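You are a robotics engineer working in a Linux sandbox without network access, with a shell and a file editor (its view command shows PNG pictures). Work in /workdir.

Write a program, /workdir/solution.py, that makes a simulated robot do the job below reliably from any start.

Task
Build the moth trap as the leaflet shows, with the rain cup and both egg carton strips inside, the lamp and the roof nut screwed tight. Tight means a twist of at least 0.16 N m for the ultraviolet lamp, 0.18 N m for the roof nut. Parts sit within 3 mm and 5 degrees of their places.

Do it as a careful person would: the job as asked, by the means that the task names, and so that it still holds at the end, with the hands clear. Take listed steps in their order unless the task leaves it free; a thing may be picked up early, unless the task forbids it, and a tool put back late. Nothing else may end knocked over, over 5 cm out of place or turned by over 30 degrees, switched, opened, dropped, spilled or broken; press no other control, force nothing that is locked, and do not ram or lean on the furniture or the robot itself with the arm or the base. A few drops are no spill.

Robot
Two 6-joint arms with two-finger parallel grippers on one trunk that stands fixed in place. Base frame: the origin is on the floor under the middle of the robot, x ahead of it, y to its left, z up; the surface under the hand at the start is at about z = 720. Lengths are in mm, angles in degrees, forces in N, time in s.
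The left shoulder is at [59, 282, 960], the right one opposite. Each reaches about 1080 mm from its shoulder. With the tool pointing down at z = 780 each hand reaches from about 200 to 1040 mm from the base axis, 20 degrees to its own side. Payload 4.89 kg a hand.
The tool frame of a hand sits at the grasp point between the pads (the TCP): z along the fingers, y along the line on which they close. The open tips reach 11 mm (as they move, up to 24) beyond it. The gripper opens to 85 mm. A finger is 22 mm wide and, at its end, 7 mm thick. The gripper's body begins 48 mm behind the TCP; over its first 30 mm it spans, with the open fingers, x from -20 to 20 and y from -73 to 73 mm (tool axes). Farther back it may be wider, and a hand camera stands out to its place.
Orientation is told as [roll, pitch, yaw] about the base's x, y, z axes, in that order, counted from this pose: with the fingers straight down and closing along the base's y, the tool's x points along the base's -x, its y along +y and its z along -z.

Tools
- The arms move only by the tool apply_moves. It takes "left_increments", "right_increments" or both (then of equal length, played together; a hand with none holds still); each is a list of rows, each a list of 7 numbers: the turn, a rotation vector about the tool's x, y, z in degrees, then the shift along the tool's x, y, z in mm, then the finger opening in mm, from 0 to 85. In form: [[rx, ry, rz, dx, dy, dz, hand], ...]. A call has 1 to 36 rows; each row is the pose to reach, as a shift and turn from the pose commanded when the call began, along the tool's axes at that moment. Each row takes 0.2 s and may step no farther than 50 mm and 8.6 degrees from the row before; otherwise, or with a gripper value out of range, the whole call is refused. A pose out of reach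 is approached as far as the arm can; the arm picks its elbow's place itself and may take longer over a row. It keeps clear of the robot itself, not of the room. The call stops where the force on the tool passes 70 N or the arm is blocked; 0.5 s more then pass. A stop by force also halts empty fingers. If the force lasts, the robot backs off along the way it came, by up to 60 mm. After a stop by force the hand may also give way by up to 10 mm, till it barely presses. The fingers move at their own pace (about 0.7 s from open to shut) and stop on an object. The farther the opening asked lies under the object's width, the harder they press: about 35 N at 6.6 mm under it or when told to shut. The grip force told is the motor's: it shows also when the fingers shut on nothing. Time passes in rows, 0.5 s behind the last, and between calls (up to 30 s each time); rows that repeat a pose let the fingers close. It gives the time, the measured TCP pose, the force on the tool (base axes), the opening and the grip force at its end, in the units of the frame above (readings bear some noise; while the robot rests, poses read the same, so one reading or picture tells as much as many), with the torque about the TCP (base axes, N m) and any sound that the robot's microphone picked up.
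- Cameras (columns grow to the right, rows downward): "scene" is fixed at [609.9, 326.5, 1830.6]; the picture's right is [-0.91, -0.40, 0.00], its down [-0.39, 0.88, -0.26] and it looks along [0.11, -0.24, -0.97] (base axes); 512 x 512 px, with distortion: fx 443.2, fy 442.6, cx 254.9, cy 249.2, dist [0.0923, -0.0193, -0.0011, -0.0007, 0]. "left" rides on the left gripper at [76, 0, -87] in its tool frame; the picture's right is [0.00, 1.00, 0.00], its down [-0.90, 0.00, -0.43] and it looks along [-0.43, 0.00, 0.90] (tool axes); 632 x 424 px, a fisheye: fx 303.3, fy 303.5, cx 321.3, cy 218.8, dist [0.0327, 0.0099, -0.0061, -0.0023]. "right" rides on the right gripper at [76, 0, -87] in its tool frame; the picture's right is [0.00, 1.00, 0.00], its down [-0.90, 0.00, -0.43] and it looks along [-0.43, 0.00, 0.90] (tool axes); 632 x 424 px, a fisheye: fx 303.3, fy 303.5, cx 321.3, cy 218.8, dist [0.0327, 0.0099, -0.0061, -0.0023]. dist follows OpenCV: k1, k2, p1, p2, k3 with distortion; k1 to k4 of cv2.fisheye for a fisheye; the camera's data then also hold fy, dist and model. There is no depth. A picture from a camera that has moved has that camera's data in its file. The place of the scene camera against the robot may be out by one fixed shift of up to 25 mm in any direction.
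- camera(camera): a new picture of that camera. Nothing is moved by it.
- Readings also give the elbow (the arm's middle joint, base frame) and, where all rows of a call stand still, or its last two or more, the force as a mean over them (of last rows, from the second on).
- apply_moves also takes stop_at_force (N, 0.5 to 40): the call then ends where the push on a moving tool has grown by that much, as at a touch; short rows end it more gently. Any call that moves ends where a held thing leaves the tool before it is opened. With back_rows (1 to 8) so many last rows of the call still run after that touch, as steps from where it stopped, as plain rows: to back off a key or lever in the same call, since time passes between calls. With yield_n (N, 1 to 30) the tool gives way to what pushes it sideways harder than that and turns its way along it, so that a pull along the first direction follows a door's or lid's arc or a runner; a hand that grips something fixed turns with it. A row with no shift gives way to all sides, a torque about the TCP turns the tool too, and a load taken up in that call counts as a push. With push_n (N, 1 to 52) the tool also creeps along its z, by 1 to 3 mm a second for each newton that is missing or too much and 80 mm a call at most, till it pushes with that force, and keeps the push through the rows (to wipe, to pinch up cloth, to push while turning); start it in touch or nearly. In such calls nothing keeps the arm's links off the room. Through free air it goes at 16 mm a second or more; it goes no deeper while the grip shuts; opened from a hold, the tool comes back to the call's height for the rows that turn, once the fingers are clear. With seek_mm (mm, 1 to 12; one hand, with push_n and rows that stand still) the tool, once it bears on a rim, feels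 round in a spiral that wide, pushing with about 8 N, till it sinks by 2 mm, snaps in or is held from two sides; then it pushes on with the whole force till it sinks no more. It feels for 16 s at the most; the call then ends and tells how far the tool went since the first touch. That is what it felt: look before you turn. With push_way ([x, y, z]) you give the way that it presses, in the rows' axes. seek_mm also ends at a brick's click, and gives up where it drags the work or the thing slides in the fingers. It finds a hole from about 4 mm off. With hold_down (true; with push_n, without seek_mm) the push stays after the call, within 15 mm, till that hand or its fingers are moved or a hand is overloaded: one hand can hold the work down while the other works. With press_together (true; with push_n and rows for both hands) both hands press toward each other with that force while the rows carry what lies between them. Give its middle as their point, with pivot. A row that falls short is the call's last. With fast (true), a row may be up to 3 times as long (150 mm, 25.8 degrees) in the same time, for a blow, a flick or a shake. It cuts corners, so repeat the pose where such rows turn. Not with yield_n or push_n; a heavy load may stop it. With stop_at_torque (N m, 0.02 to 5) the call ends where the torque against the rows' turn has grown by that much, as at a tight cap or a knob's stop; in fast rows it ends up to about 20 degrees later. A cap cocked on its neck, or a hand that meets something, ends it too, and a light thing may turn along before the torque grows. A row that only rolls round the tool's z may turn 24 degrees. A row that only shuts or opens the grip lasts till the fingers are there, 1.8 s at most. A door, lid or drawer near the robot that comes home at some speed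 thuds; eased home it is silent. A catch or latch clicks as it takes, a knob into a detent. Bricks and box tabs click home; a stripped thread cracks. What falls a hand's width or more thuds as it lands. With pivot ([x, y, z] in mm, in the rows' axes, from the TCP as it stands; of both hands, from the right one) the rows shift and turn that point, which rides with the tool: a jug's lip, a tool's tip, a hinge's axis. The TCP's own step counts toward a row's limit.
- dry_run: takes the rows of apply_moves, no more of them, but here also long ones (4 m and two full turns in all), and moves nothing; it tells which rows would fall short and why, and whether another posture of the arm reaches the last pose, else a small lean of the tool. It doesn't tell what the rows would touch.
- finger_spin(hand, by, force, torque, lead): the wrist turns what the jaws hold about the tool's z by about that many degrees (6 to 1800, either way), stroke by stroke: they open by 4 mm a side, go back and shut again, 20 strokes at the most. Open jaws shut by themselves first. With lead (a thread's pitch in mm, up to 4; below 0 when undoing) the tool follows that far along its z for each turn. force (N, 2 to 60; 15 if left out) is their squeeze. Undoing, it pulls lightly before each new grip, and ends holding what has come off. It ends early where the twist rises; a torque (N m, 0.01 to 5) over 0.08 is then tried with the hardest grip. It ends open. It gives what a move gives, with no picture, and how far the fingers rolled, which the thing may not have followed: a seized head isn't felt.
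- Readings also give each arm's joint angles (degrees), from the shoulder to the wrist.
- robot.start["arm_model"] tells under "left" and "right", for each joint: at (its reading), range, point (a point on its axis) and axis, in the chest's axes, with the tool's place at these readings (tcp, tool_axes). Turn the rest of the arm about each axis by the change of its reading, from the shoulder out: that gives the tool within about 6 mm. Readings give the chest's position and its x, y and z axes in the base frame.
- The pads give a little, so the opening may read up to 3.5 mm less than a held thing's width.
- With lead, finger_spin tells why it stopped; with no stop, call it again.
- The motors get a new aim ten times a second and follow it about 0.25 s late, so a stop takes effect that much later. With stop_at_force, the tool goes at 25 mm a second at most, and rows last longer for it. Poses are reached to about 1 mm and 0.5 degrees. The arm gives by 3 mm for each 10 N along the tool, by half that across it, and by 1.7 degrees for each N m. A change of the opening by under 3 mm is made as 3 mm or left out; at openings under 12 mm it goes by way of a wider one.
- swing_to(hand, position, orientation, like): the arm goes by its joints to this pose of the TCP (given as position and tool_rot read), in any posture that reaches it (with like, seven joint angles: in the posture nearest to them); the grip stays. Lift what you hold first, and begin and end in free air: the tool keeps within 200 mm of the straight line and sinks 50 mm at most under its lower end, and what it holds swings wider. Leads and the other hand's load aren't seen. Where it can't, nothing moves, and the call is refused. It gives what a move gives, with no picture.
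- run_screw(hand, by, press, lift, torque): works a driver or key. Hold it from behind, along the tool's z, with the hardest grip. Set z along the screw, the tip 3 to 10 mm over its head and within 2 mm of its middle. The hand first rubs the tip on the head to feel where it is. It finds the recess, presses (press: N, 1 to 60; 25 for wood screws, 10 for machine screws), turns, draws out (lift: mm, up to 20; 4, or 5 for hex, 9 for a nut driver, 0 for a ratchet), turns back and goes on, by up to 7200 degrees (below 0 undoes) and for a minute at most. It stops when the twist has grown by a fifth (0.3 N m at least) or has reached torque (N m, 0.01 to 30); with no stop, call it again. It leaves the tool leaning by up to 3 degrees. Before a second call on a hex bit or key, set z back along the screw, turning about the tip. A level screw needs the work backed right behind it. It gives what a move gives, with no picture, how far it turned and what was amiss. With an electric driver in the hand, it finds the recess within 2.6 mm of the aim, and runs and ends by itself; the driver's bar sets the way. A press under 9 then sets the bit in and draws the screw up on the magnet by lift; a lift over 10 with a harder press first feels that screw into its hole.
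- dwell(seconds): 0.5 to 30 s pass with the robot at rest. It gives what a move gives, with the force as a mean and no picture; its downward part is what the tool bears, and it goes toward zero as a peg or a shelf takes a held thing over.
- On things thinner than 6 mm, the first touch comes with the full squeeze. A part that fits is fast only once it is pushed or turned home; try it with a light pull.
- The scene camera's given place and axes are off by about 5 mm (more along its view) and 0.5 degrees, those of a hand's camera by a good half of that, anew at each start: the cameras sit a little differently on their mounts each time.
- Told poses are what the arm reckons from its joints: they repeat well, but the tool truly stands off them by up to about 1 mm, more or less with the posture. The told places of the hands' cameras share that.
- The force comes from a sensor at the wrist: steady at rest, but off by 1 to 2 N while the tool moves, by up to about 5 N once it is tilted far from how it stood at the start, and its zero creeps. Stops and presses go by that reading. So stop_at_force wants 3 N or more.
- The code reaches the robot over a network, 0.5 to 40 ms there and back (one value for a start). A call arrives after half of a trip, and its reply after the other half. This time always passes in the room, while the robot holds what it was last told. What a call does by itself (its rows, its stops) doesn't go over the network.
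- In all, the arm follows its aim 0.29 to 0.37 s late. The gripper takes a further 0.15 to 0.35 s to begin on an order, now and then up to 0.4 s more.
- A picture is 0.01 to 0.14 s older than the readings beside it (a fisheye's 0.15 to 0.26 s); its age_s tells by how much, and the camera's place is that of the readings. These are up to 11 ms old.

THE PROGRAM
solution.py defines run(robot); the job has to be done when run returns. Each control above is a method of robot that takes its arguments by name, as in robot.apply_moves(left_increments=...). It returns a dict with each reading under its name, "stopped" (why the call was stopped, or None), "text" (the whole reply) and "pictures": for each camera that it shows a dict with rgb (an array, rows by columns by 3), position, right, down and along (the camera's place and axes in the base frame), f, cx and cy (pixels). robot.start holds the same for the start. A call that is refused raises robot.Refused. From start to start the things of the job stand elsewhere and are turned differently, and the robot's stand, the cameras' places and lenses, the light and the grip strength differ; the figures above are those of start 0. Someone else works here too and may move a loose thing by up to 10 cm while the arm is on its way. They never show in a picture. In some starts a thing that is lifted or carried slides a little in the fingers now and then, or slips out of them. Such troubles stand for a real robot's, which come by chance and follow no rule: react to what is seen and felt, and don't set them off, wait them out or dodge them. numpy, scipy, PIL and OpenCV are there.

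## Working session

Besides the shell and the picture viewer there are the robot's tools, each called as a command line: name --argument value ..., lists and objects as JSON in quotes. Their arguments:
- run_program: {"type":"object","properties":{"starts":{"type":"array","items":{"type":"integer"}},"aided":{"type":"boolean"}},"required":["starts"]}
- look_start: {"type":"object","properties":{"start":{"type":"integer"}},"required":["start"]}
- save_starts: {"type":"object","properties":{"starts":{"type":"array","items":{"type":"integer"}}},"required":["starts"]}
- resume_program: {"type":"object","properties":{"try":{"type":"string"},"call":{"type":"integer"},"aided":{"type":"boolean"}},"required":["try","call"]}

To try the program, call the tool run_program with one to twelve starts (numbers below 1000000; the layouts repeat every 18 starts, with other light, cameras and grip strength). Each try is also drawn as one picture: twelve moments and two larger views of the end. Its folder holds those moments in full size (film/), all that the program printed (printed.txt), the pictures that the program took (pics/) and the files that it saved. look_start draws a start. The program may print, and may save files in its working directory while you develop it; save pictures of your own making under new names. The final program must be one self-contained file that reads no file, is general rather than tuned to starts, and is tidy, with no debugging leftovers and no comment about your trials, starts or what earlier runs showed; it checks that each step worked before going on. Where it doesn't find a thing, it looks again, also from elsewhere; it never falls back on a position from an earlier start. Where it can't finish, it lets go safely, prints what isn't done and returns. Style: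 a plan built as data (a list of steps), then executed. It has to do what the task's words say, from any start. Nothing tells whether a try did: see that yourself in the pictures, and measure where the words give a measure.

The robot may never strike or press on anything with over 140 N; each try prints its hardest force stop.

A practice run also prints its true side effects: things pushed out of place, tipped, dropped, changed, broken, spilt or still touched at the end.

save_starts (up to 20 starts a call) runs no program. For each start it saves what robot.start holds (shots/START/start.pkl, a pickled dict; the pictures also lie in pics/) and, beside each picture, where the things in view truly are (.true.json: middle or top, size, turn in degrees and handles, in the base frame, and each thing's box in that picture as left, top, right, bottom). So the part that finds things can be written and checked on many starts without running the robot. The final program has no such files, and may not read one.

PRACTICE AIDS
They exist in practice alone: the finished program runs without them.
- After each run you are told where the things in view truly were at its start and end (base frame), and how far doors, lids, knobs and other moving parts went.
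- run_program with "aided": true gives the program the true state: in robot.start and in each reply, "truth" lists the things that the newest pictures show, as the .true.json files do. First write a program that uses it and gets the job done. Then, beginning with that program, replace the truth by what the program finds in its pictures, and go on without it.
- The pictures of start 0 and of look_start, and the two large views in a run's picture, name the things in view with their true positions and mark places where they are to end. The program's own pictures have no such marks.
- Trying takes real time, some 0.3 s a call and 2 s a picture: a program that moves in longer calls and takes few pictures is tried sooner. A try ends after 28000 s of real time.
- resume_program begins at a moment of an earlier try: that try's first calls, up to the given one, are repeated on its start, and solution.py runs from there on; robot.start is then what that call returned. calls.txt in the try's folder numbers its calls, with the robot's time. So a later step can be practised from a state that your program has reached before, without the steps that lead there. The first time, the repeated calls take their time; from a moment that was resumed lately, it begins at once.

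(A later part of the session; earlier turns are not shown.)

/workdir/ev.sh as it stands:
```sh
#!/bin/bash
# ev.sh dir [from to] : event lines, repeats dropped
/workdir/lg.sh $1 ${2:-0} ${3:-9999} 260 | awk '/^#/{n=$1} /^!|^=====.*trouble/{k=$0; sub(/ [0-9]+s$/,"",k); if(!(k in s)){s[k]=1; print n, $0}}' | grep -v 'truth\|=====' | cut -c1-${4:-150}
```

```bash
cd /workdir && cat src/p5_handling.py
```

```text
# ---------------------------------------------------------------- picking up and putting down

HIGH_LOOK, LOW_LOOK = 110, 32       # how far over the grip the hand stops to look


def grips(grip, leans):
    """Tool poses, in the part's frame, at which the fingers can shut on it."""
    def height(lean):           # of the pads' middle, with their lowest corner as high as the tips should be
        return grip.tips + 11 * (abs(math.sin(math.radians(lean))) + abs(math.cos(math.radians(lean))))
    return [turn(z=yaw) @ tool_pose(0, offset, height(lean), 0, lean) @ shift(z=11 - tip_reach(grip.width))
            for lean in leans for yaw in grip.yaws for offset in grip.offsets]


def likenesses(shape, pose):
    """The poses in which the part would look the same."""
    return [pose @ turn(z=yaw) for yaw in np.arange(0, 360, shape.period or 30)]


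def effort(bench, hand, part, tool, headroom, shut=False):
    """How awkward it is to bring the hand down to this pose; infinite where it cannot be done."""
    if -tool[2, 2] < math.cos(math.radians(MOST_LEAN)) or not hand.reaches(shift(z=headroom) @ tool, 3):
        return math.inf
    points = gripper_points(0 if shut else part.grip.opening)
    if carried(tool, points[points[:, 2] < -15])[:, 2].min() < bench.table + 8:
        return math.inf
    room = room_around(carried(tool, points), bench.besides(part))
    if room < 4:
        return math.inf
    return 0.04 * abs(hand.posture(tool)[1]) + 0.5 * tilt_of(tool) + 0.01 * tilt_of(tool) ** 2 + 2 * max(0, 16 - room)


@dataclass
class Goal:
    """Where a part may be put."""
    poses: list
    headroom: float = 45        # from how far over them the part comes down


def best_pose(bench, hand, part, grasp, goal):
    """The least effort with which the part, so held, can be put at the goal, and its pose then."""
    efforts = [effort(bench, hand, part, pose @ inverse(grasp), goal.headroom) for pose in goal.poses]
    return min(efforts), goal.poses[int(np.argmin(efforts))]


def choose_grip(bench, part, options, goal, hands=None):
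    """The hand and the grip that suit best both for taking the part and for putting it at the goal."""
    ways = sorted(((effort(bench, hand, part, part.pose @ grip, HIGH_LOOK), index, hand, grip)
                   for hand in hands or bench.hands for index, grip in enumerate(options)), key=lambda way: way[:2])
    least, best = math.inf, None
    for taking, _, hand, grip in ways:
        if taking < least:
            total = taking + best_pose(bench, hand, part, inverse(grip), goal)[0]
            if total < least:
                least, best = total, (hand, grip)
    return best


def approach(bench, hand, part, grip):
    """Brings the open hand down round the part, measuring it on the way; tells whether it kept its place."""
    hand.opening = 85
    high = bench.look_down_on(hand, part, shift(z=HIGH_LOOK) @ part.pose @ grip, 70 * (part.shape is VANE))
    if bench.follow(high, part) > 15:
        return False
    hand.opening = max(part.grip.opening, 50)
    bench.travel(hand, shift(z=LOW_LOOK + 16 * (part.shape is TUB)) @ part.pose @ grip)
    if not bench.refine([high, bench.look(hand)], part):
        return False
    hand.opening = part.grip.opening
    hand.go(shift(z=LOW_LOOK) @ part.pose @ grip)
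    hand.go(part.pose @ grip, 3, stop_at_force=6)
    return True


def shut_on(bench, hand, part, grip):
    """Shuts the fingers on the part, which they centre and square, and notes how it sits."""
    hold = part.grip
    hand.set_opening(max(0, hold.width - hold.squeeze))
    if abs(hand.gap - hold.width) > min(3.7, 0.6 * hold.width):
        raise Lost(part, 'is not between the fingers')
    view = hand.look()
    squared = standing(view.tool @ inverse(grip), part.pose[2, 3])
    along = upright(0, 0, 0, yaw_of(view.tool))[:3, 0]
    part.pose = shift(*along * (along @ (part.pose - squared)[:3, 3])) @ squared
    seen = fit([view], part.shape, part.pose, SLID, 3.5, bench.besides(part)).pose
    part.origin = part.pose
    hand.load, hand.grasp, hand.grasp_seen = part, inverse(view.tool) @ part.pose, inverse(view.tool) @ seen


def let_go(hand, part):
    hand.load = None
    hand.set_opening(part.grip.opening)
    if part.grip is VANE.grip:
        hand.set_opening(6)         # the pads stand it upright if it leans in its slot
    hand.go(shift(z=LOW_LOOK + 10) @ hand.pose, 8)


def take(bench, part, options, goal, hands=None):
    """Shuts a hand on the part and gives that hand; None if no grip suits."""
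    for _ in range(4):
        choice = choose_grip(bench, part, options, goal, hands)
        if not choice:
            return None
        hand, grip = choice
        if approach(bench, hand, part, grip):
            shut_on(bench, hand, part, grip)
            return hand
    raise Trouble(f'the {part.shape.name} does not keep still')


def lift(hand, height):
    hand.go(shift(z=height) @ hand.pose, 5, stop_at_force=40)


def hold_at(hand, pose, step=20.0):
    """Brings the load to this pose."""
    hand.go(pose @ inverse(hand.grasp), step)


def free_spots(bench, part, patch, keep_clear=(), roomy=32):
    """Clear spots of the table for a patch of points, near the part and within easy reach; best first."""
    spots = lattice((580, 940), (-560, 620), (bench.table, bench.table), spacing=15)
    points = spots[:, None] + patch
    room = np.min([bench.on_table(points).min(1) + 10] + [
        level_distance(other.shape.half, carried(inverse(other.pose), points)).min(1) - 0.15 * other.shape.height
        for other in bench.besides(part) + list(keep_clear)], axis=0)
    reach = np.linalg.norm((spots - bench.nearest_hand(part.pose).shoulder)[:, :2], axis=1)
    cost = 0.1 * np.linalg.norm(spots - part.middle, axis=1) + 2 * (reach - 850).clip(0) + 3 * (roomy - room).clip(0)
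    cost[(room < 11) | (reach > 895)] = math.inf
    best = []
    while len(best) < 10 and cost.min() < math.inf:
        best.append(shift(*spots[cost.argmin()]))
        cost[np.linalg.norm(spots - best[-1][:3, 3], axis=1) < 70] = math.inf
    if not best:
        raise Trouble(f'there is no room for the {part.shape.name}')
    return best


def resting_place(bench, part, keep_clear=()):
    """Where a loose part can stand: a vane in an empty slot of the rack, any other on the table."""
    if part.shape is VANE:
        slots = [vane.origin for vane in bench.parts if vane.shape is VANE and (vane.fitted or vane is part)]
        return Goal([pose for slot in slots for pose in likenesses(VANE, slot)], 60)
    if part.fallen:
        spots = free_spots(bench, part, footprint((np.linalg.norm(part.shape.half),), np.eye(4)), roomy=50)
        return Goal([spot @ turn(z=yaw) for spot in spots for yaw in range(0, 360, 30)])
    heading = turn(z=yaw_of(part.pose))
    return Goal(likenesses(part.shape, free_spots(bench, part, footprint(part.shape.half, heading), keep_clear)[0] @ heading))


def ring(radius, count):
    return [(radius * math.cos(a), radius * math.sin(a)) for a in np.arange(count) * 2 * np.pi / count]


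def lower(hand, home, force):
    """Lowers the load until it meets this force; gives how far it then is over its home."""
    hand.move(shift(z=-7 - 0.3 * force) @ home @ inverse(hand.grasp), 1.0, stop_at_force=force)
    return hand.load.pose[2, 3] - home[2, 3]


@dataclass
class Socket:
    """How a part goes into its place.  The heights are counted from where it ends."""
    rim: float                  # at which it would rest on the rim
    inside: float = 4           # under which it is past the rim
    force: float = 5            # that takes it there
    slack: float = 4            # how far it may slide in the fingers unseen
    feel: bool = True           # it can be set on the rim without tipping in the fingers


def feel_in(hand, socket, home):
    """Lowers the load past the rim.  If it stops too high, a touch on the rim tells whether it has slid
    in the fingers, and then it is tried round about."""
    hold_at(hand, shift(z=socket.rim + socket.slack + 2) @ home)
    if lower(hand, home, socket.force) < socket.inside:
        return
    if socket.feel:
        hand.rise(socket.rim + 3, 3)
        beside = shift(*(5 * (home if hand.load.shape is VANE else hand.pose)[:3, 1])) @ home
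        hold_at(hand, shift(z=hand.load.pose[2, 3] - beside[2, 3]) @ beside)
        hand.note_slide(lower(hand, beside, 4) + (beside - home)[2, 3] - socket.rim)
        for offset in [(0, 0)] + ring(1.2, 6) + ring(2.4, 8):
            hand.rise(max(3, socket.rim + 3 - (hand.load.pose - home)[2, 3]), 2)
            hold_at(hand, shift(z=socket.rim + 3) @ home @ shift(*offset))
            if lower(hand, home @ shift(*offset), socket.force) < socket.inside:
                return
    raise Trouble(f'the {hand.load.shape.name} does not go into its place')


def put_down(bench, hand, goal):
    """Puts the load at the goal, on the table or in the rack, and lets it go."""
    part = hand.load
    spot = best_pose(bench, hand, part, hand.grasp, goal)[1]
    racked = part.shape is VANE and tilt_of(spot) < 1
    if racked and spot[2, 2] < 0:
        spot, hand.grasp = spot @ END_FOR_END, hand.grasp @ END_FOR_END
    if racked:
        part.origin = spot
    bench.travel(hand, shift(z=45 if racked else 20) @ spot @ inverse(hand.grasp))
    bench.look(hand)
    if racked:
        feel_in(hand, Socket(RACK.height - VANE.stands, inside=7, force=6, slack=22), spot)
    else:
        hand.move(shift(z=-8) @ spot @ inverse(hand.grasp), 1.0, stop_at_force=4)
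    let_go(hand, part)
    part.pose, part.lost = spot, part.fallen


def set_aside(bench, part, keep_clear=()):
    """Moves a loose part to a clear spot within easy reach."""
    hand = take(bench, part, grips(part.grip, (0, -8, 8, -16, 16, -24, 24)), resting_place(bench, part, keep_clear))
    if not hand:
        raise Trouble(f'the {part.shape.name} cannot be gripped')
    lift(hand, 20)
    put_down(bench, hand, resting_place(bench, part, keep_clear))
    bench.follow(hand.look(), part)


# ---------------------------------------------------------------- picking up what has fallen

def settle(bench, part):
    """Makes the pose of a fallen part level, and sets it on the table, where it nearly is so."""
    normal, middle = part.pose[:3, 1] * np.sign(part.pose[2, 1]), part.middle
    if part.shape is VANE and normal[2] > math.cos(math.radians(3)):
        part.pose = shift(*middle) @ turn(*np.degrees(np.cross(normal, [0, 0, 1]))) @ shift(*-middle) @ part.pose
    if part.bottom < bench.table + 3:
        part.pose = shift(z=bench.table - part.bottom) @ part.pose


def clear_of_floor(part, grip):
    """The grip, raised until the finger tips stay over what the part lies on."""
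    tool = part.pose @ grip
    floor = part.bottom + 2
    if part.shape is VANE:
        floor = max(part.bottom + 0.5, (tool @ shift(z=tip_reach(part.grip.width) - 11))[2, 3] - 5)
    return inverse(part.pose) @ shift(z=max(0, floor - carried(tool, finger_tips(part.grip.width))[:, 2].min())) @ tool


def grips_as_it_lies(part):
    """The grips from above that a fallen part allows."""
    if part.shape in (LID, ROOF):       # by the round hub
        options = grips(replace(part.grip, yaws=Grip.yaws), range(-32, 33, 8))
    else:
        options = grips(part.grip, range(-180, 180, 4 if part.shape.period else 8))
    aslant = [grip for grip in options if abs(grip[2, 2]) < 0.8]
    options += [shift(z=along) @ grip for grip in aslant for along in {VANE: (12, -22), LAMP: (-30, -62)}.get(part.shape, ())]
    if part.shape is VANE:
        options += [END_FOR_END @ grip for grip in options]
    tools = [(part.pose @ grip, grip) for grip in options]
    return [grip for tool, grip in tools if -tool[2, 2] > math.cos(math.radians(MOST_LEAN)) and abs(tool[2, 1]) < 0.53]


def grips_anyhow(part):
    """Grips round the middle of a small part, whichever way it lies."""
    return [inverse(part.pose) @ tool_pose(*part.middle, yaw, lean) @ turn(x=side) @ shift(z=8 - tip_reach(part.grip.width))
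            for yaw, lean, side in lattice((0, 345), (-15, 30), (-30, 30), spacing=15) if part.shape in (CUP, NUT)]


def set_on_table(bench, part, spot, attitude):
    """The pose in which the part, in this attitude, touches the table with its middle over the spot."""
    pose = spot @ attitude @ shift(z=-part.shape.height / 2)
    return shift(z=bench.table - Part(part.shape, pose).bottom) @ pose


def open_spots(bench, part):
    size = math.hypot(part.shape.height / 2, part.shape.half[0])
    spots = free_spots(bench, part, footprint((size,), np.eye(4)), roomy=70)
    return [spot @ turn(z=yaw) for spot in spots for yaw in range(0, 360, 30)]


def open_place(bench, part):
    """Poses on the open table in which the part lies as it does now."""
    return Goal([set_on_table(bench, part, spot, shift(*-part.pose[:3, 3]) @ part.pose) for spot in open_spots(bench, part)[:36]])


def lying_place(bench, part):
    """Poses on the open table in which the part lies so that it can be stood up."""
    turning = grips(replace(part.grip, yaws=(90, 270)), (-54, -36, 36, 54))

    def awkwardness(pose):
        laid = Part(part.shape, pose, fallen=True)
        efforts = [effort(bench, bench.nearest_hand(pose), laid, pose @ clear_of_floor(laid, grip), HIGH_LOOK) for grip in turning]
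        return np.minimum(sorted(efforts)[:2], 200).sum()
    poses = [set_on_table(bench, part, spot, turn(x=tilt)) for spot in open_spots(bench, part) for tilt in (-90, 90)]
    return Goal(sorted(poses, key=awkwardness)[:40])


def shut_on_fallen(bench, hand, part, grip, views):
    """Measures a fallen part once more from near by, feels down to it and shuts the fingers on it."""
    def over(height):           # back from the grip, square to the line on which the fingers close
        tool = part.pose @ clear_of_floor(part, grip)
        return shift(*(height * ([0, 0, 1] - tool[2, 1] * tool[:3, 1]))) @ tool
    hand.opening = 85
    bench.travel(hand, over(70))
    found = fit(views + [hand.look()], part.shape, part.pose, LOOSE, 5, bench.besides(part))
    if not found.good:
        raise Lost(part, 'is not where it was')
    spin = six_of(inverse(part.pose) @ found.pose)[5] * (not part.shape.period)
    part.pose = found.pose @ turn(z=-spin)
    settle(bench, part)
    hand.opening = part.grip.opening
    hand.go(over(30), 20)
    if not (hand.move(over(10), 3, stop_at_force=5) and hand.move(over(-3 * (part.shape is VANE)), 0.7, stop_at_force=4)):
        if hand.pose[2, 3] > over(8)[2, 3]:
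            raise Lost(part, 'cannot be reached')
        floor = carried(hand.pose, finger_tips(hand.gap))[:, 2].min()
        if part.shape is VANE and abs(floor - part.bottom) < 4:
            part.pose = shift(z=floor - part.bottom) @ part.pose
        hand.play([shift(z=0.4 + floor - carried(hand.pose, finger_tips(part.grip.width))[:, 2].min()) @ hand.pose] * 2)
    for width in (part.grip.width, 0.6 * part.grip.width):
        hand.set_opening(max(0, width - part.grip.squeeze))
        if hand.grip_force > 8:
            hand.load, hand.grasp, hand.grasp_seen = part, inverse(hand.pose) @ part.pose, inverse(hand.pose) @ part.pose
            return
    raise Lost(part, 'is not between the fingers')


def choose_drag(bench, part):
    """The way out into the open for a part that is hemmed in, and a hand and a pose to draw it along there."""
    def room(way):
        spots = np.linspace(way / 6, way, 6) + [*part.middle[:2], bench.table]
        return sum(min(room_around(spot[None], bench.besides(part)), bench.on_table(spot) - 40, 70) for spot in spots)

    touches = [tool_pose(*part.middle, yaw, lean) @ shift(z=-tip_reach(0)) for yaw, lean in lattice((0, 345), (-45, 45), spacing=15)]
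    for way in sorted(np.pad(ring(90, 16), ((0, 0), (0, 1))), key=room, reverse=True)[:5]:
        choices = [(max(effort(bench, hand, part, shift(*share * way) @ tool, 60, True) for share in (0, 0.5, 1)), hand, tool)
                   for hand in bench.hands for tool in touches]
        least, hand, tool = min(choices, key=lambda choice: choice[0])
        if least < math.inf:
            return way, hand, tool
    raise Lost(part, 'cannot be gripped where it lies')


def drag_out(bench, part):
    """Presses the shut fingers lightly on a part that cannot be gripped, and draws it out into the open."""
    way, hand, tool = choose_drag(bench, part)
    hand.opening = 0
    bench.travel(hand, shift(z=20 + part.middle[2] - part.bottom) @ tool)
    for share in (0, 1 / 3, 2 / 3):
        hand.move(shift(*share * way) @ shift(z=-12) @ tool, 1.5, stop_at_force=4)
        if not hand.move(shift(*way / 3) @ shift(z=-1) @ hand.pose, 4, stop_at_force=12):
            break
        hand.rise(2)
    hand.rise(30, 8)
    part.pose = shift(*way) @ part.pose


def stand_up(bench, part, views):
    """Stands a fallen part up; where that cannot be done in one move, takes it to where it can."""
    if not part.shape.period:       # round: its x axis is put level
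        part.pose = part.pose @ turn(z=math.degrees(math.atan2(-part.pose[2, 0], part.pose[2, 1])))
    settle(bench, part)
    proper = grips_as_it_lies(part)
    for place, options in ((resting_place, proper), (lying_place, proper), (open_place, proper), (open_place, grips_anyhow(part))):
        goal = place(bench, part)
        goal.poses += [pose @ END_FOR_END for pose in goal.poses if part.shape is VANE]
        raised = [clear_of_floor(part, grip) for grip in options]
        choice = choose_grip(bench, part, raised, goal)
        if choice:
            hand, grip = choice
            shut_on_fallen(bench, hand, part, next(plain for plain, high in zip(options, raised) if high is grip), views)
            lift(hand, 30)
            put_down(bench, hand, goal)
            return
    drag_out(bench, part)


def retrieve(bench, part):
    """Finds a lost part, and sees to it that it stands where it can be taken."""
    for _ in range(5):
        views = bench.search(part)
        if not part.fallen:
            return
        part.lost = True
        stand_up(bench, part, views)
    raise Lost(part, 'does not stay upright')
```

```bash
cd /workdir && cat src/p6_job.py src/p7_plan.py
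```

```text
# ---------------------------------------------------------------- the steps of the job

def workable(bench, pose, reach):
    """Whether a tub at this pose is near enough to the shoulders of the arms that will bring these kinds of parts."""
    def distance(hand, place):
        return math.hypot(*(place[:2, 3] - hand.shoulder[:2]))
    return all(distance(min(bench.hands, key=lambda hand: distance(hand, part.pose)), pose) <= most
               for shape, most in reach.items() for part in bench.loose(shape))


def swept(tub, goal):
    """The tub at stations along its way to the goal."""
    way, swing = (goal - tub.pose)[:3, 3], wrap(yaw_of(goal) - yaw_of(tub.pose))
    return [Part(TUB, shift(*(share * way)) @ tub.pose @ turn(z=share * swing)) for share in (0.25, 0.5, 0.75, 1)]


def building_spot(bench, tub, reach):
    """A workable spot for the tub, with the least to be cleared away; and what that is."""
    others = [part for part in bench.besides(tub) if not part.fitted]
    patches = [footprint(part.shape.half, part.pose) for part in others]
    points, firsts = np.vstack(patches), np.cumsum([0] + [len(patch) for patch in patches[:-1]])
    penalty = np.array([{RACK: 1e6, VANE: 1e6, LAMP: 1e6, LID: 300, ROOF: 140}.get(part.shape, 100) for part in others])
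    least, best = 1e6, None
    for x, y, swing in lattice((685, 880), (-235, 170), (-45, 45), spacing=15):
        goal = upright(x, y, tub.pose[2, 3], yaw_of(tub.pose) + swing)
        if not workable(bench, goal, reach) or bench.on_table(footprint(TUB.half, goal)).min() < 15:
            continue
        distances = [level_distance(TUB.half, carried(inverse(station.pose), points)) for station in swept(tub, goal)]
        room = np.minimum.reduceat(np.min(distances, axis=0), firsts)
        final_room = np.minimum.reduceat(distances[-1], firsts)
        blocked = (room < 6) | (final_room < 14)
        cost = penalty @ blocked + 0.15 * apart(goal, tub.pose) + 0.25 * abs(swing) - final_room[~blocked].min(initial=40)
        if cost < least:
            least, best = cost, (goal, [part for part, block in zip(others, blocked) if block])
    if not best:
        raise Trouble('there is no room for the tub within reach')
    return best


def draw_tub_near(bench, reach):
    """Slides the tub to where the arms can work on it, clearing its way first."""
    tub = bench.find(TUB) if not bench.fitted(TUB) else bench.fitted(TUB)[0]
    tub.fitted = True
    for _ in range(3):
        if workable(bench, shift(-3) @ tub.pose, reach):
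            return
        goal, in_the_way = building_spot(bench, tub, reach)
        for part in in_the_way:
            set_aside(bench, part, swept(tub, goal))
        hand = take(bench, tub, grips(TUB.grip, (0,)), Goal([goal]))
        if not hand:
            raise Trouble('the tub cannot be gripped')
        start = tub.pose
        goal, in_the_way = building_spot(bench, tub, reach)
        if not in_the_way:
            hand.move(goal @ inverse(hand.grasp), 5, stop_at_force=20)
        end = standing(tub.pose, start[2, 3])
        let_go(hand, tub)
        tub.pose = start
        bench.shift_part(tub, end)
    raise Trouble('the tub does not come within reach')


def find_fences(bench):
    """Looks into the tub to tell which way its fences run."""
    tub = bench.fitted(TUB)[0]
    hand = min(bench.hands, key=lambda hand: hand.posture(tool_pose(*tub.pose[:3, 3], 0))[0])
    hand.opening, views = 85, []
    for yaw in (20, -60):
        bench.travel(hand, hand.drawn_in(tool_pose(*tub.pose[:2, 3], bench.table + 150, yaw * hand.sign)))
        views.append(hand.look())
        bench.follow(views[-1], tub)
    ways = [fit(views, FENCES, tub.pose @ turn(z=yaw), STANDING * [0.01, 0.01, 1, 1, 1, 0.01], 2.5) for yaw in (0, 90)]
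    tub.pose = tub.pose @ turn(z=90 * (ways[1].support > ways[0].support))


@dataclass
class Seat:
    """A place in the trap."""
    shape: Shape                # the kind of part that goes there
    base: Shape                 # the part that takes it
    pose: np.ndarray            # in that part's frame
    socket: Socket
    headroom: float             # how far over this pose the part is clear of the trap
    blind: bool = False         # the part hides the base from the hand that holds it
    pitch: float = 0            # of its thread
    twist: float = 0            # in N m, to which it is tightened


def goal_of(bench, seat):
    return Goal(likenesses(seat.shape, bench.fitted(seat.base)[0].pose @ seat.pose), seat.headroom)


def measure_base(bench, hand, seat, tool):
    """Measures the base from two sides, with the hand turned as at this pose at the seat."""
    base = bench.fitted(seat.base)[0]
    tool = inverse(base.pose) @ tool
    high = bench.look_down_on(hand, base, shift(z=seat.headroom + 50 * seat.blind) @ base.pose @ tool)
    bench.follow(high, base)
    bench.travel(hand, shift(z=seat.headroom) @ base.pose @ tool)
    if not seat.blind:
        hand.go(shift(z=seat.socket.rim + seat.socket.slack + 8) @ base.pose @ tool, 20)
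    if not bench.refine([high, bench.look(hand)], base):
        raise Lost(base, 'is not where it was')


def check_trap_stays(bench, hand, tool):
    """Looks past a wide load at the side of the trap, which must be where it was measured."""
    part = (bench.fitted(LID) or bench.fitted(TUB))[0]
    found = fit([bench.look_down_on(hand, part, tool, 190)], part.shape, part.pose, NEAR, 5, bench.besides(part))
    if found.expected > 25 and found.support < 0.4:
        raise Lost(part, 'is not where it was')


def fetch(bench, seat):
    """Picks up a part for the seat; gives the hand."""
    part = bench.find(seat.shape)
    options = grips(part.grip, (0, -8, 8, -16, 16) if seat.shape in (CUP, LID, ROOF) else (0,))
    if not choose_grip(bench, part, options, goal_of(bench, seat)) and part.shape is not VANE:
        set_aside(bench, part)
    choice = choose_grip(bench, part, options, goal_of(bench, seat))
    if not choice:
        raise Trouble(f'the {part.shape.name} cannot be gripped')
    hand, grip = choice
    if seat.blind:
        hand.opening = 85
        measure_base(bench, hand, seat, best_pose(bench, hand, part, inverse(grip), goal_of(bench, seat))[1] @ grip)
    if not take(bench, part, options, goal_of(bench, seat), [hand]):
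        raise Trouble(f'the {part.shape.name} has moved out of reach')
    lift(hand, 30)
    return hand


def line_up(bench, hand, seat):
    """Holds the load over the seat; gives the pose that it is to end in."""
    base = bench.fitted(seat.base)[0]
    place = inverse(base.pose) @ best_pose(bench, hand, hand.load, hand.grasp, goal_of(bench, seat))[1]
    tool = base.pose @ place @ inverse(hand.grasp)
    if seat.blind:
        check_trap_stays(bench, hand, shift(z=seat.headroom) @ tool)
        bench.travel(hand, shift(z=seat.socket.rim + 16) @ tool)
        bench.look(hand)
    else:
        measure_base(bench, hand, seat, tool)
    return base.pose @ place


def screw_home(hand, seat):
    """Starts the thread under a light push, then spins the part until the wrist feels the twist."""
    part, start, hand.load = hand.load, hand.pose, None
    length = 360 * seat.socket.inside / seat.pitch
    for _ in range(3):
        for _ in range(5):
            hand.play([hand.pose @ turn(z=angle) for angle in (8, 16, 24, 24)], push_n=6)
        rolled, tight = 120, False
        while rolled < length + 360 and not tight:
            text = hand.call('finger_spin', hand=hand.side, by=1080, force=20, torque=seat.twist, lead=seat.pitch)['text']
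            rolled += max(90, abs(float(re.search(r'rolled: (-?[\d.]+)', text).group(1))))
            tight = 'rose' in text
        if tight and rolled > 0.4 * length:
            return
        if tight:                   # it has jammed askew
            hand.call('finger_spin', hand=hand.side, by=-rolled, force=40, lead=-seat.pitch)
        hand.set_opening(part.grip.opening)
        hand.go(start)
        hand.set_opening(part.grip.width - part.grip.squeeze)
    hand.load = part
    raise Trouble(f'the {part.shape.name} does not come tight')


def confirm(bench, hand, part):
    """Checks in pictures that the part, which was felt to go home, sits there now that the hand has let go."""
    views, hand.opening = [hand.look()], 85
    middle = shift(z=part.shape.height / 2)
    for height, aside in ((60, 70 * (part.shape is VANE)), (0, 110)):
        views.append(bench.look_down_on(hand, part, shift(z=height) @ hand.pose, aside))
        found = fit(views, part.shape, part.pose, LOOSE, 3.5, bench.besides(part))
        in_place = np.linalg.norm(((found.pose - part.pose) @ middle)[:3, 3]) < 4.5 and tilt_of(found.pose) < 5
        if in_place and found.good:
            return
    if not in_place or found.support < part.shape.proof - 0.15:
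        part.fitted, part.fallen = False, True
        raise Lost(part, 'does not sit in its place')


def install(bench, seat):
    """Fetches a part, fits it into its seat and checks that it sits there."""
    hand = fetch(bench, seat)
    part, home = hand.load, line_up(bench, hand, seat)
    feel_in(hand, seat.socket, home)
    if seat.pitch:
        screw_home(hand, seat)
    let_go(hand, part)
    part.pose, part.fitted = home, True
    if not seat.pitch:
        confirm(bench, hand, part)


# ---------------------------------------------------------------- the plan

ATTEMPTS = 7


def make_plan():
    """The steps of the job in the leaflet's order: what is done, the function that does it, and its arguments."""
    cup = Seat(CUP, TUB, shift(z=4), Socket(16, force=8), 90)
    strips = [Seat(STRIP, TUB, shift(0, y, 4), Socket(5, inside=2.5), 90) for y in (50, -50)]
    lid = Seat(LID, TUB, shift(z=48), Socket(15, inside=2.5, force=38, feel=False), 45, blind=True)
    lamp = Seat(LAMP, LID, shift(z=44), Socket(12, inside=10.5), 45, pitch=3, twist=0.24)
    vanes = [Seat(VANE, LID, turn(z=angle) @ shift(51.5, 0, 30), Socket(15, force=13, slack=22), 160)
             for angle in (0, 90, 180, 270)]
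    roof = Seat(ROOF, LAMP, shift(z=92), Socket(30), 45, blind=True)
    nut = Seat(NUT, ROOF, shift(z=20), Socket(10, inside=8.5), 30, pitch=1, twist=0.26)
    return [
        ('find the parts', Bench.survey),
        ('bring the tub within reach', draw_tub_near, {CUP: 880, STRIP: 845}),
        ('find its fences', find_fences),
        ('set the rain cup on its peg', install, cup),
        *[(f'lay egg carton strip {number} in its fence', install, seat) for number, seat in enumerate(strips, 1)],
        ('bring the tub nearer', draw_tub_near, {LID: 860, LAMP: 850, VANE: 785, ROOF: 866, NUT: 866}),
        ('press the funnel lid on', install, lid),
        ('screw the lamp in tight', install, lamp),
        *[(f'stand vane {number} in its slot', install, seat) for number, seat in enumerate(vanes, 1)],
        ('put the roof on', install, roof),
        ('screw the roof nut on tight', install, nut),
    ]


def empty_hand(bench, hand):
    """Takes the hand up from wherever it was stopped, and puts down what it holds."""
    if hand.grip_force > 4 and (not hand.load or hand.load.shape is TUB):
        hand.load = None
        hand.set_opening(min(85, hand.gap + 10))
    height = bench.clear_level(hand, hand.pose[None, :3, 3]) - hand.pose[2, 3]
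    if height > 0:
        hand.rise(height, 10)
    if hand.load:
        put_down(bench, hand, resting_place(bench, hand.load))


def recover(bench):
    """After trouble: empties the hands and looks for what is lost."""
    for hand in bench.hands:
        empty_hand(bench, hand)
    for part in [part for part in bench.parts if part.lost]:
        retrieve(bench, part)


def withdraw(bench):
    """Takes both hands, empty, clear of the work."""
    for hand in bench.hands:
        empty_hand(bench, hand)
        hand.opening = 85
        bench.cruise(hand, tool_pose(480, 500 * hand.sign, 1050, 0))


def unload(bench):
    """Lowers what a hand holds onto whatever is under it, and lets it go."""
    for hand in [hand for hand in bench.hands if hand.load]:
        part = hand.load
        hand.move(shift(z=bench.table - part.bottom) @ hand.pose, 5, stop_at_force=4)
        let_go(hand, part)


def carry_out(bench, step, remedy):
    """Does one step, trying again after the remedy if there is trouble; tells whether it was done."""
    words, action, *arguments = step
    for attempt in range(ATTEMPTS):
        try:
            if attempt:
                remedy(bench)
            action(bench, *arguments)
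            return True
        except (Trouble, ValueError, IndexError) as trouble:
            print(f'{words}: {trouble}')
    return False


def run(robot):
    bench, plan = Bench(robot), make_plan()
    while plan and carry_out(bench, plan[0], recover):
        plan.pop(0)
    last = ('take the hands clear', withdraw)
    if not carry_out(bench, last, unload):
        plan.append(last)
    print('Not done: ' + '; '.join(step[0] for step in plan) if plan else 'The moth trap is built.')
```

```bash
cd /workdir && cat dev_hooks.py dev_tail.py body_inject.py lg.sh sm.sh; for s in 45 47 48 49; do echo "== $s"; ./ev.sh 030_start$s | head -50; done
```

```text
# ================================================================ development only
import pickle, time, os, sys
np.set_printoptions(precision=2, suppress=True, linewidth=200)
LOG = open('log.txt', 'w'); CALLS = [0]
def log(*a):
    LOG.write(' '.join(str(x) for x in a) + '\n'); LOG.flush()
_call = Hand.call
def _logged(self, control, **kw):
    CALLS[0] += 1
    short = {k: (f'{len(v)}r {np.round(v[-1], 1).tolist()}' if k.endswith('increments') else v) for k, v in kw.items()}
    try: return _call(self, control, **kw)
    finally: _report(self, control, short, self.last)
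_read = Hand.read
def _rd(self, reply):
    self.last = reply; _read(self, reply)
Hand.read = _rd
def _report(self, control, short, r):
    std = ('time_s', 'left_', 'right_', 'chest')
    extra = [l for l in r['text'].split('\n') if l and not l.startswith(std) and 'joints allow' not in l]
    log(f'#{CALLS[0]} t{r["time_s"]:.0f} {control[:6]} {short} -> p{self.pose[:3,3]} rot{np.array(r[self.side+"_tool_rot"])} F{self.force} T{self.torque} gap{self.gap} gf{r[self.side+"_finger_force"]}', '; '.join(extra))
Hand.call = _logged
_vinit = View.__init__
def _view(self, picture, lens, tool, gap):
    _vinit(self, picture, lens, tool, gap); self.picture = picture
View.__init__ = _view
def _looked(self):
    CALLS[0] += 1
    r = self.robot.camera(camera=self.side); self.truth = r.get('truth')
    v = View(r['pictures'][self.side], self.lens, self.pose, self.gap); v.name = f'{CALLS[0]:03d}{self.side[0]}'
    pickle.dump(dict(truth=self.truth, picture=v.picture, tool=self.pose, gap=self.gap, side=self.side, error=self.lens.error, mount=self.lens.mount, table_colour=self.lens.table_colour), open(v.name + '.pkl', 'wb'))
    log(f'#{CALLS[0]} look {v.name}')
    return v
Hand.look = _looked

_fit = fit
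def fit(views, shape, guess, freedom=STANDING, span=8, others=()):
    f = _fit(views, shape, guess, freedom, span, others)
    who = sys._getframe(1).f_code.co_name
    if who not in ('<genexpr>', '<listcomp>', 'look', 'detect', 'detect_fallen'):
        log(f'     fit {who[:6]}{len(views)} {shape.name.split()[-1]} s{f.support:.2f}/{f.count} at {f.pose[:3,3].round(1)} yaw {yaw_of(f.pose):.1f} d{six_of(inverse(guess) @ f.pose).round(1)}')
        FITS.append((views[-1].name, shape.name, f.pose)); pickle.dump(FITS, open('fits.pkl', 'wb'))
    return f
_slide = Hand.note_slide
def _slid(self, drop):
    log('! slid', round(drop, 1)); _slide(self, drop)
Hand.note_slide = _slid
_lower = lower
def lower(hand, home, force):
    r = _lower(hand, home, force); log('   left', force, six_of(inverse(home) @ hand.load.pose).round(1), 'F', hand.force, 'T', hand.torque, bool(hand.stopped)); return r
def tell(hand, *names):
    log('! truth', [(t['name'].split()[-1], t['centre'], t['yaw'], t['tilt']) for t in hand.truth or [] if any(t['name'].endswith(n) for n in names)])
FITS = []; BENCH = []
_binit = Bench.__init__
def _bi(self, robot):
    _binit(self, robot); BENCH.append(self)
Bench.__init__ = _bi
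SHAPES = {s.name: s for s in (TUB, LID, STRIP, CUP, NUT, ROOF, LAMP, VANE, RACK)}
def save(b, name):
    st = dict(calls=CALLS[0], table=b.table, room=b.table_room, parts=[(p.shape.name, p.pose, p.fitted, p.lost, p.fallen, p.origin) for p in b.parts],
              hands=[(h.lens.error, h.lens.table_colour, h.lens.mount if h.lens.mounts else None, h.opening, b.parts.index(h.load) if h.load else None, (h.grasp, h.grasp_seen)) for h in b.hands])
    pickle.dump(st, open(f'state_{CALLS[0]}.pkl', 'wb')); log('=====', name, 'state', CALLS[0])
def restore(b, path):
    st = pickle.load(open(path, 'rb')); b.table, b.table_room = st['table'], st['room']; CALLS[0] = st['calls']
    b.parts = [Part(SHAPES[n], *r) for n, *r in st['parts']]
    for h, (e, c, m, o, l, g) in zip(b.hands, st['hands']):
        h.lens.error, h.lens.table_colour, h.lens.mounts, h.opening, h.load, (h.grasp, h.grasp_seen) = e, c, [m] * 20, o, None if l is None else b.parts[l], g
_print = print
def print(*a):
    import traceback
    if sys.exc_info()[0] and not issubclass(sys.exc_info()[0], Trouble): log(traceback.format_exc())
    _print(*a); log('!', *a); save(BENCH[0], 'trouble')

_install = install
def install(b, seat):
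    _install(b, seat); save(b, seat.shape.name)

_locate = Bench.locate
def _loc(self, views, part, x, y):
    t = time.time(); save(self, 'locate'); r = _locate(self, views, part, x, y)
    log('! locate', part.shape.name, r, 'fallen' * part.fallen, part.middle.round(1), 'tilt', round(math.degrees(math.acos(min(1, part.pose[2, 2])))), f'{time.time() - t:.0f}s')
    tell(self.nearest_hand(shift(x, y)), part.shape.name)
    if r: FITS.append((views[-1].name, part.shape.name, part.pose)); pickle.dump(FITS, open('fits.pkl', 'wb'))
    return r
Bench.locate = _loc
_drag = drag_out
def drag_out(b, part):
    log('! drag', part.shape.name); _drag(b, part)
_choose = choose_grip
def choose_grip(b, part, options, goal, hands=None):
    t = time.time(); r = _choose(b, part, options, goal, hands)
    if part.fallen:
        end = r and best_pose(b, r[0], part, inverse(r[1]), goal)[1]
        log('! choose', len(options), len(goal.poses), f'{time.time() - t:.0f}s', r and (r[0].side, 'lean', round(tilt_of(part.pose @ r[1])), round(tilt_of(end @ r[1])), 'to', end[:3, 3].round(), round(tilt_of(end))))
    return r

_run = run
def run(robot):
    import traceback
    try: _run(robot)
    except Exception: log(traceback.format_exc()); print('CRASH', traceback.format_exc()[-300:])

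CHANCE = {CUP: 0, STRIP: 0, LID: .25, LAMP: .4, VANE: .75, ROOF: .7, NUT: .8}
RNG, DUE, DONE = [], [None], set()
_fetch = fetch
def fetch(b, seat):
    if not RNG: RNG.append(np.random.default_rng(int(abs(b.hands[0].lens.error).sum() * 1e5)))
    DUE[0] = None
    hand = _fetch(b, seat)
    if id(seat) not in DONE and RNG[0].random() < CHANCE[seat.shape]:
        DUE[0] = int(RNG[0].integers(0, 22))
    DONE.add(id(seat))
    return hand
_play = Hand.play
def play(self, poses, **options):
    if DUE[0] is None or not self.load or options: return _play(self, poses, **options)
    if DUE[0] >= len(poses):
        DUE[0] -= len(poses) + 2; DUE[0] = max(0, DUE[0]); return _play(self, poses)
    k, DUE[0] = DUE[0], None
    poses = (poses + [poses[-1]] * 4)[:min(36, k + 4)]
    rows = [[*map(float, s[3:]), *map(float, s[:3]), float(self.opening)] for s in (six_of(inverse(self.pose) @ p) for p in poses)]
    for r in rows[k:]: r[6] = min(85., self.gap + 12)
    log('! DROP', self.load.shape.name, (poses[min(k + 2, len(poses) - 1)] @ self.grasp)[:3, 3].round())
    return self.call('apply_moves', **{self.side + '_increments': rows})
Hand.play = play

ATTEMPTS = 4
def run(robot):
    b = Bench(robot)
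    for step in make_plan():
        if not carry_out(b, step, recover):
            print('FAILED', step[0])
            if 'vane' not in step[0]: break
            carry_out(b, ('clear', withdraw), unload); b.parts = [p for p in b.parts if not p.lost]
    carry_out(b, ('clear', withdraw), unload)
#!/bin/bash
# lg.sh dir from to
awk -v a=$2 -v b=$3 '/^#/{n=substr($1,2)+0} n>=a && n<=b' /workdir/runs/$1/log.txt | sed -E 's/ +/ /g; s/\[ /[/g; s/ \]/]/g; s/apply_ \{.(left|right)_increments.: ./\1 /; s/-0\.0([],])/0\1/g; s/0\.0([],])/0\1/g; s/, /,/g; s/ \+-\[.*//' | cut -c1-${4:-230}
#!/bin/bash
# sm.sh dir from to : fits, loads and marks only
/workdir/lg.sh $1 $2 $3 ${4:-150} | awk '/ look /{n=$3; next} /^ fit|^ load|^ left|=====|Trouble|^!|stopped|left the tool/{print n, $0}' | sed -E 's/ ?d\[/ d[/; s/egg carton //; s/ultraviolet //; s/funnel //' | cut -c1-${4:-150}
== 45
#94 ! slid 4.4
#189 ! DROP ultraviolet lamp [699. 290. 857.]
#190 ! screw the lamp in tight: the ultraviolet lamp slipped out of the fingers
#197 ! locate ultraviolet lamp True [698.3 290.6 793.8] tilt 0 2s
#238 ! DROP vane [765. 220. 959.]
#239 ! stand vane 1 in its slot: the vane slipped out of the fingers
#246 ! locate vane True fallen [755.3 253.8 739.4] tilt 111 17s
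#246 ! choose 292 4 1s ('left','lean',29,40,'to',array([692.,342.,823.]),0)
#264 ! slid 0.5
#282 ! locate vane True [692.1 342.3 774.6] tilt 0 0s
#332 ! slid 6.3
#354 ! DROP vane [743. 293. 959.]
#355 ! stand vane 3 in its slot: the vane slipped out of the fingers
#362 ! locate vane True fallen [761.1 242.7 723.1] tilt 90 21s
#362 ! choose 324 12 1s None
#362 ! choose 324 80 3s ('left','lean',2,2,'to',array([793.,569.,722.]),90)
#379 ! locate vane True fallen [783. 412.1 723.3] tilt 90 13s
#379 ! choose 324 12 1s ('left','lean',46,44,'to',array([680.,426.,727.]),0)
#404 ! locate vane True [680.7 425.9 774.7] tilt 0 0s
#443 ! DROP vane [752. 179. 959.]
#444 ! stand vane 4 in its slot: the vane slipped out of the fingers
#452 ! locate vane True fallen [701.6 209.1 723.1] tilt 89 30s
#452 ! choose 324 16 1s ('left','lean',46,44,'to',array([674.,467.,823.]),0)
#471 ! slid -0.4
#516 ! stand vane 4 in its slot: the vane does not go into its place
#525 ! slid -0.2
#579 ! slid -0.1
#633 ! locate vane True [675.1 467.4 775.] tilt 0 0s
#656 ! slid 5.4
#685 ! DROP rain roof [851. -210. 861.]
#686 ! put the roof on: the rain roof slipped out of the fingers
#693 ! locate rain roof True [850.8 -210.2 729.4] tilt 0 6s
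#736 ! DROP roof nut [785. 62. 955.]
#737 ! screw the roof nut on tight: the roof nut slipped out of the fingers
#746 ! locate roof nut True fallen [787.4 67.7 919.6] tilt 43 6s
#746 ! choose 194 120 1s ('left','lean',10,44,'to',array([790.,426.,720.]),0)
#768 ! locate roof nut True [789.5 425.4 728.] tilt 0 3s
== 47
#140 ! DROP funnel lid [868. 450. 860.]
#141 ! press the funnel lid on: the funnel lid slipped out of the fingers
#148 ! locate funnel lid True [864.4 450. 747.8] tilt 0 13s
#193 ! DROP ultraviolet lamp [792. 92. 857.]
#194 ! screw the lamp in tight: the ultraviolet lamp slipped out of the fingers
#201 ! locate ultraviolet lamp False fallen [790.3 92.1 918.3] tilt 0 2s
#213 ! locate ultraviolet lamp True fallen [1053.2 -0. 735.2] tilt 94 8s
#213 ! choose 398 120 0s None
#213 ! choose 398 40 0s None
#213 ! choose 398 36 0s None
#213 ! choose 0 36 0s None
#213 ! drag ultraviolet lamp
#213 ! screw the lamp in tight: the ultraviolet lamp cannot be gripped where it lies
#222 ! locate ultraviolet lamp True fallen [1057.8 16.5 734.7] tilt 90 9s
#222 ! choose 396 120 0s None
#222 ! choose 396 40 0s None
#222 ! choose 396 36 0s None
#231 ! locate ultraviolet lamp True fallen [1054.6 -1.5 733.5] tilt 91 9s
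#231 ! FAILED screw the lamp in tight
== 48
#168 ! screw the lamp in tight: the ultraviolet lamp slipped out of the fingers
#176 ! locate ultraviolet lamp True [669.4 275.6 792.6] tilt 0 2s
#195 ! locate ultraviolet lamp True [669.4 275.7 793.1] tilt 0 2s
#207 ! DROP ultraviolet lamp [763. 43. 856.]
#215 ! locate ultraviolet lamp True fallen [761.2 104.2 821.] tilt 70 10s
#215 ! choose 348 120 4s ('left','lean',18,52,'to',array([655.,-97.,719.]),0)
#239 ! locate ultraviolet lamp True [655.4 -94.8 780.4] tilt 0 2s
#282 ! DROP vane [695. 164. 958.]
#283 ! stand vane 1 in its slot: the vane slipped out of the fingers
#291 ! locate vane True fallen [646.2 212.5 736.6] tilt 71 14s
#291 ! choose 300 4 1s ('left','lean',53,56,'to',array([684.,326.,822.]),0)
#317 ! locate vane True fallen [683.6 316.1 745.3] tilt 90 9s
#317 ! choose 324 4 1s None
#317 ! choose 324 80 4s ('left','lean',2,2,'to',array([856.,474.,721.]),90)
#339 ! locate vane True fallen [881.2 515.1 722.5] tilt 90 8s
#339 ! choose 324 4 1s ('left','lean',38,52,'to',array([684.,326.,822.]),0)
#364 ! locate vane True [684.1 326.3 773.6] tilt 0 0s
#386 ! slid 12.4
#409 ! DROP vane [696. 366. 958.]
#410 ! stand vane 2 in its slot: the vane slipped out of the fingers
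#417 ! locate vane False fallen [695.2 365.6 1006.2] tilt 0 11s
#429 ! locate vane True [695. 367.4 774.3] tilt 0 15s
#432 ! stand vane 2 in its slot: the vane is not where it was
#439 ! locate vane False fallen [695. 367.4 774.3] tilt 0 12s
#451 ! locate vane True [695. 368.1 774.3] tilt 0 16s
#461 ! locate vane False fallen [695. 368.1 774.3] tilt 0 12s
#500 ! locate vane True fallen [1032.6 54.7 778.5] tilt 92 9s
#500 ! choose 0 8 0s None
#500 ! choose 0 80 0s None
#500 ! choose 0 72 0s None
#500 ! drag vane
#522 ! locate vane False fallen [942.6 54.7 778.5] tilt 92 14s
#537 ! locate vane True fallen [1025.8 48.3 786.4] tilt 93 11s
#559 ! locate vane False fallen [935.8 48.3 786.4] tilt 93 15s
#595 ! locate vane True [695.2 368.5 774.3] tilt 0 20s
#598 ! FAILED stand vane 2 in its slot
#605 ! stand vane 3 in its slot: the vane is not where it was
#612 ! locate vane True fallen [699.8 383.2 787.6] tilt 158 10s
#612 ! choose 196 8 1s ('left','lean',10,12,'to',array([706.,407.,821.]),0)
#629 ! slid 25.9
#641 ! locate vane True fallen [705.4 408.5 792.9] tilt 3 11s
#641 ! choose 196 8 0s ('left','lean',3,0,'to',array([706.,407.,725.]),0)
#658 ! slid 19.4
#676 ! locate vane True [707.1 409.2 773.4] tilt 0 0s
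#687 ! DROP vane [707. 410. 958.]
#688 ! stand vane 3 in its slot: the vane slipped out of the fingers
#695 ! locate vane True [707.4 409.2 773.7] tilt 0 0s
#709 ! stand vane 3 in its slot: the funnel lid is not where it was
#717 ! slid 3.1
#762 ! stand vane 3 in its slot: the vane does not go into its place
== 49
#178 ! DROP ultraviolet lamp [688. 116. 858.]
#179 ! screw the lamp in tight: the ultraviolet lamp slipped out of the fingers
#186 ! locate ultraviolet lamp True fallen [664.4 125.6 781.4] tilt 144 9s
#186 ! choose 472 120 2s None
#186 ! choose 472 40 3s ('right','lean',20,34,'to',array([737.,246.,734.]),90)
#212 ! locate ultraviolet lamp True fallen [780.7 261.7 735.1] tilt 91 12s
#212 ! choose 398 120 4s ('left','lean',39,52,'to',array([700.,336.,720.]),0)
#234 ! locate ultraviolet lamp True [699.2 335. 781.4] tilt 0 1s
#274 ! DROP vane [624. 222. 959.]
#275 ! stand vane 1 in its slot: the vane slipped out of the fingers
#282 ! locate vane True [623.4 222.8 774.4] tilt 0 13s
#322 ! DROP vane [594. 245. 936.]
#323 ! stand vane 2 in its slot: the vane slipped out of the fingers
#332 ! locate vane True fallen [602.1 250.7 792.7] tilt 180 13s
#332 ! choose 196 8 1s ('left','lean',0,0,'to',array([623.,224.,822.]),0)
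#338 ! stand vane 2 in its slot: the vane cannot be reached
#347 ! locate vane True fallen [600.4 251.7 746.9] tilt 91 16s
#347 ! choose 324 8 3s ('left','lean',34,56,'to',array([609.,264.,728.]),0)
#364 ! slid 0.3
#406 ! locate vane True [606.9 263.6 775.5] tilt 0 0s
#466 ! stand vane 3 in its slot: the vane does not sit in its place
#475 ! locate vane True fallen [742.5 -31.9 847.6] tilt 2 27s
#475 ! choose 196 12 0s None
#475 ! choose 196 80 0s None
#475 ! choose 196 72 0s None
#475 ! choose 0 72 0s None
#475 ! drag vane
#495 ! locate vane True fallen [744.3 -37.3 852.5] tilt 166 18s
#495 ! choose 184 12 0s ('right','lean',14,0,'to',array([592.,305.,822.]),0)
#512 ! slid 1.7
#557 ! stand vane 3 in its slot: the vane does not go into its place
#566 ! slid -0.1
#620 ! slid -0.5
#665 ! FAILED stand vane 3 in its slot
#676 ! slid -0.0
#721 ! clear: the vane does not go into its place
#736 ! stand vane 4 in its slot: the vane is not where it was
#743 ! locate vane False fallen [477.8 554.9 774.4] tilt 0 6s
#755 ! locate vane True fallen [582.5 324.5 786.] tilt 153 18s
#755 ! choose 212 12 2s ('left','lean',11,16,'to',array([478.,555.,822.]),0)
#830 ! stand vane 4 in its slot: the vane was not found again
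#944 ! FAILED stand vane 4 in its slot
#991 ! DROP roof nut [818. -425. 956.]
#992 ! screw the roof nut on tight: the roof nut slipped out of the fingers
#999 ! locate roof nut True fallen [810.6 -479.5 728.1] tilt 177 5s
#999 ! choose 350 120 1s None
#999 ! choose 350 40 1s None
#999 ! choose 350 36 1s ('right','lean',3,3,'to',array([850.,-425.,737.]),3)
#1020 ! locate roof nut True fallen [850.3 -425.4 728.3] tilt 175 5s
#1020 ! choose 342 120 1s None
```

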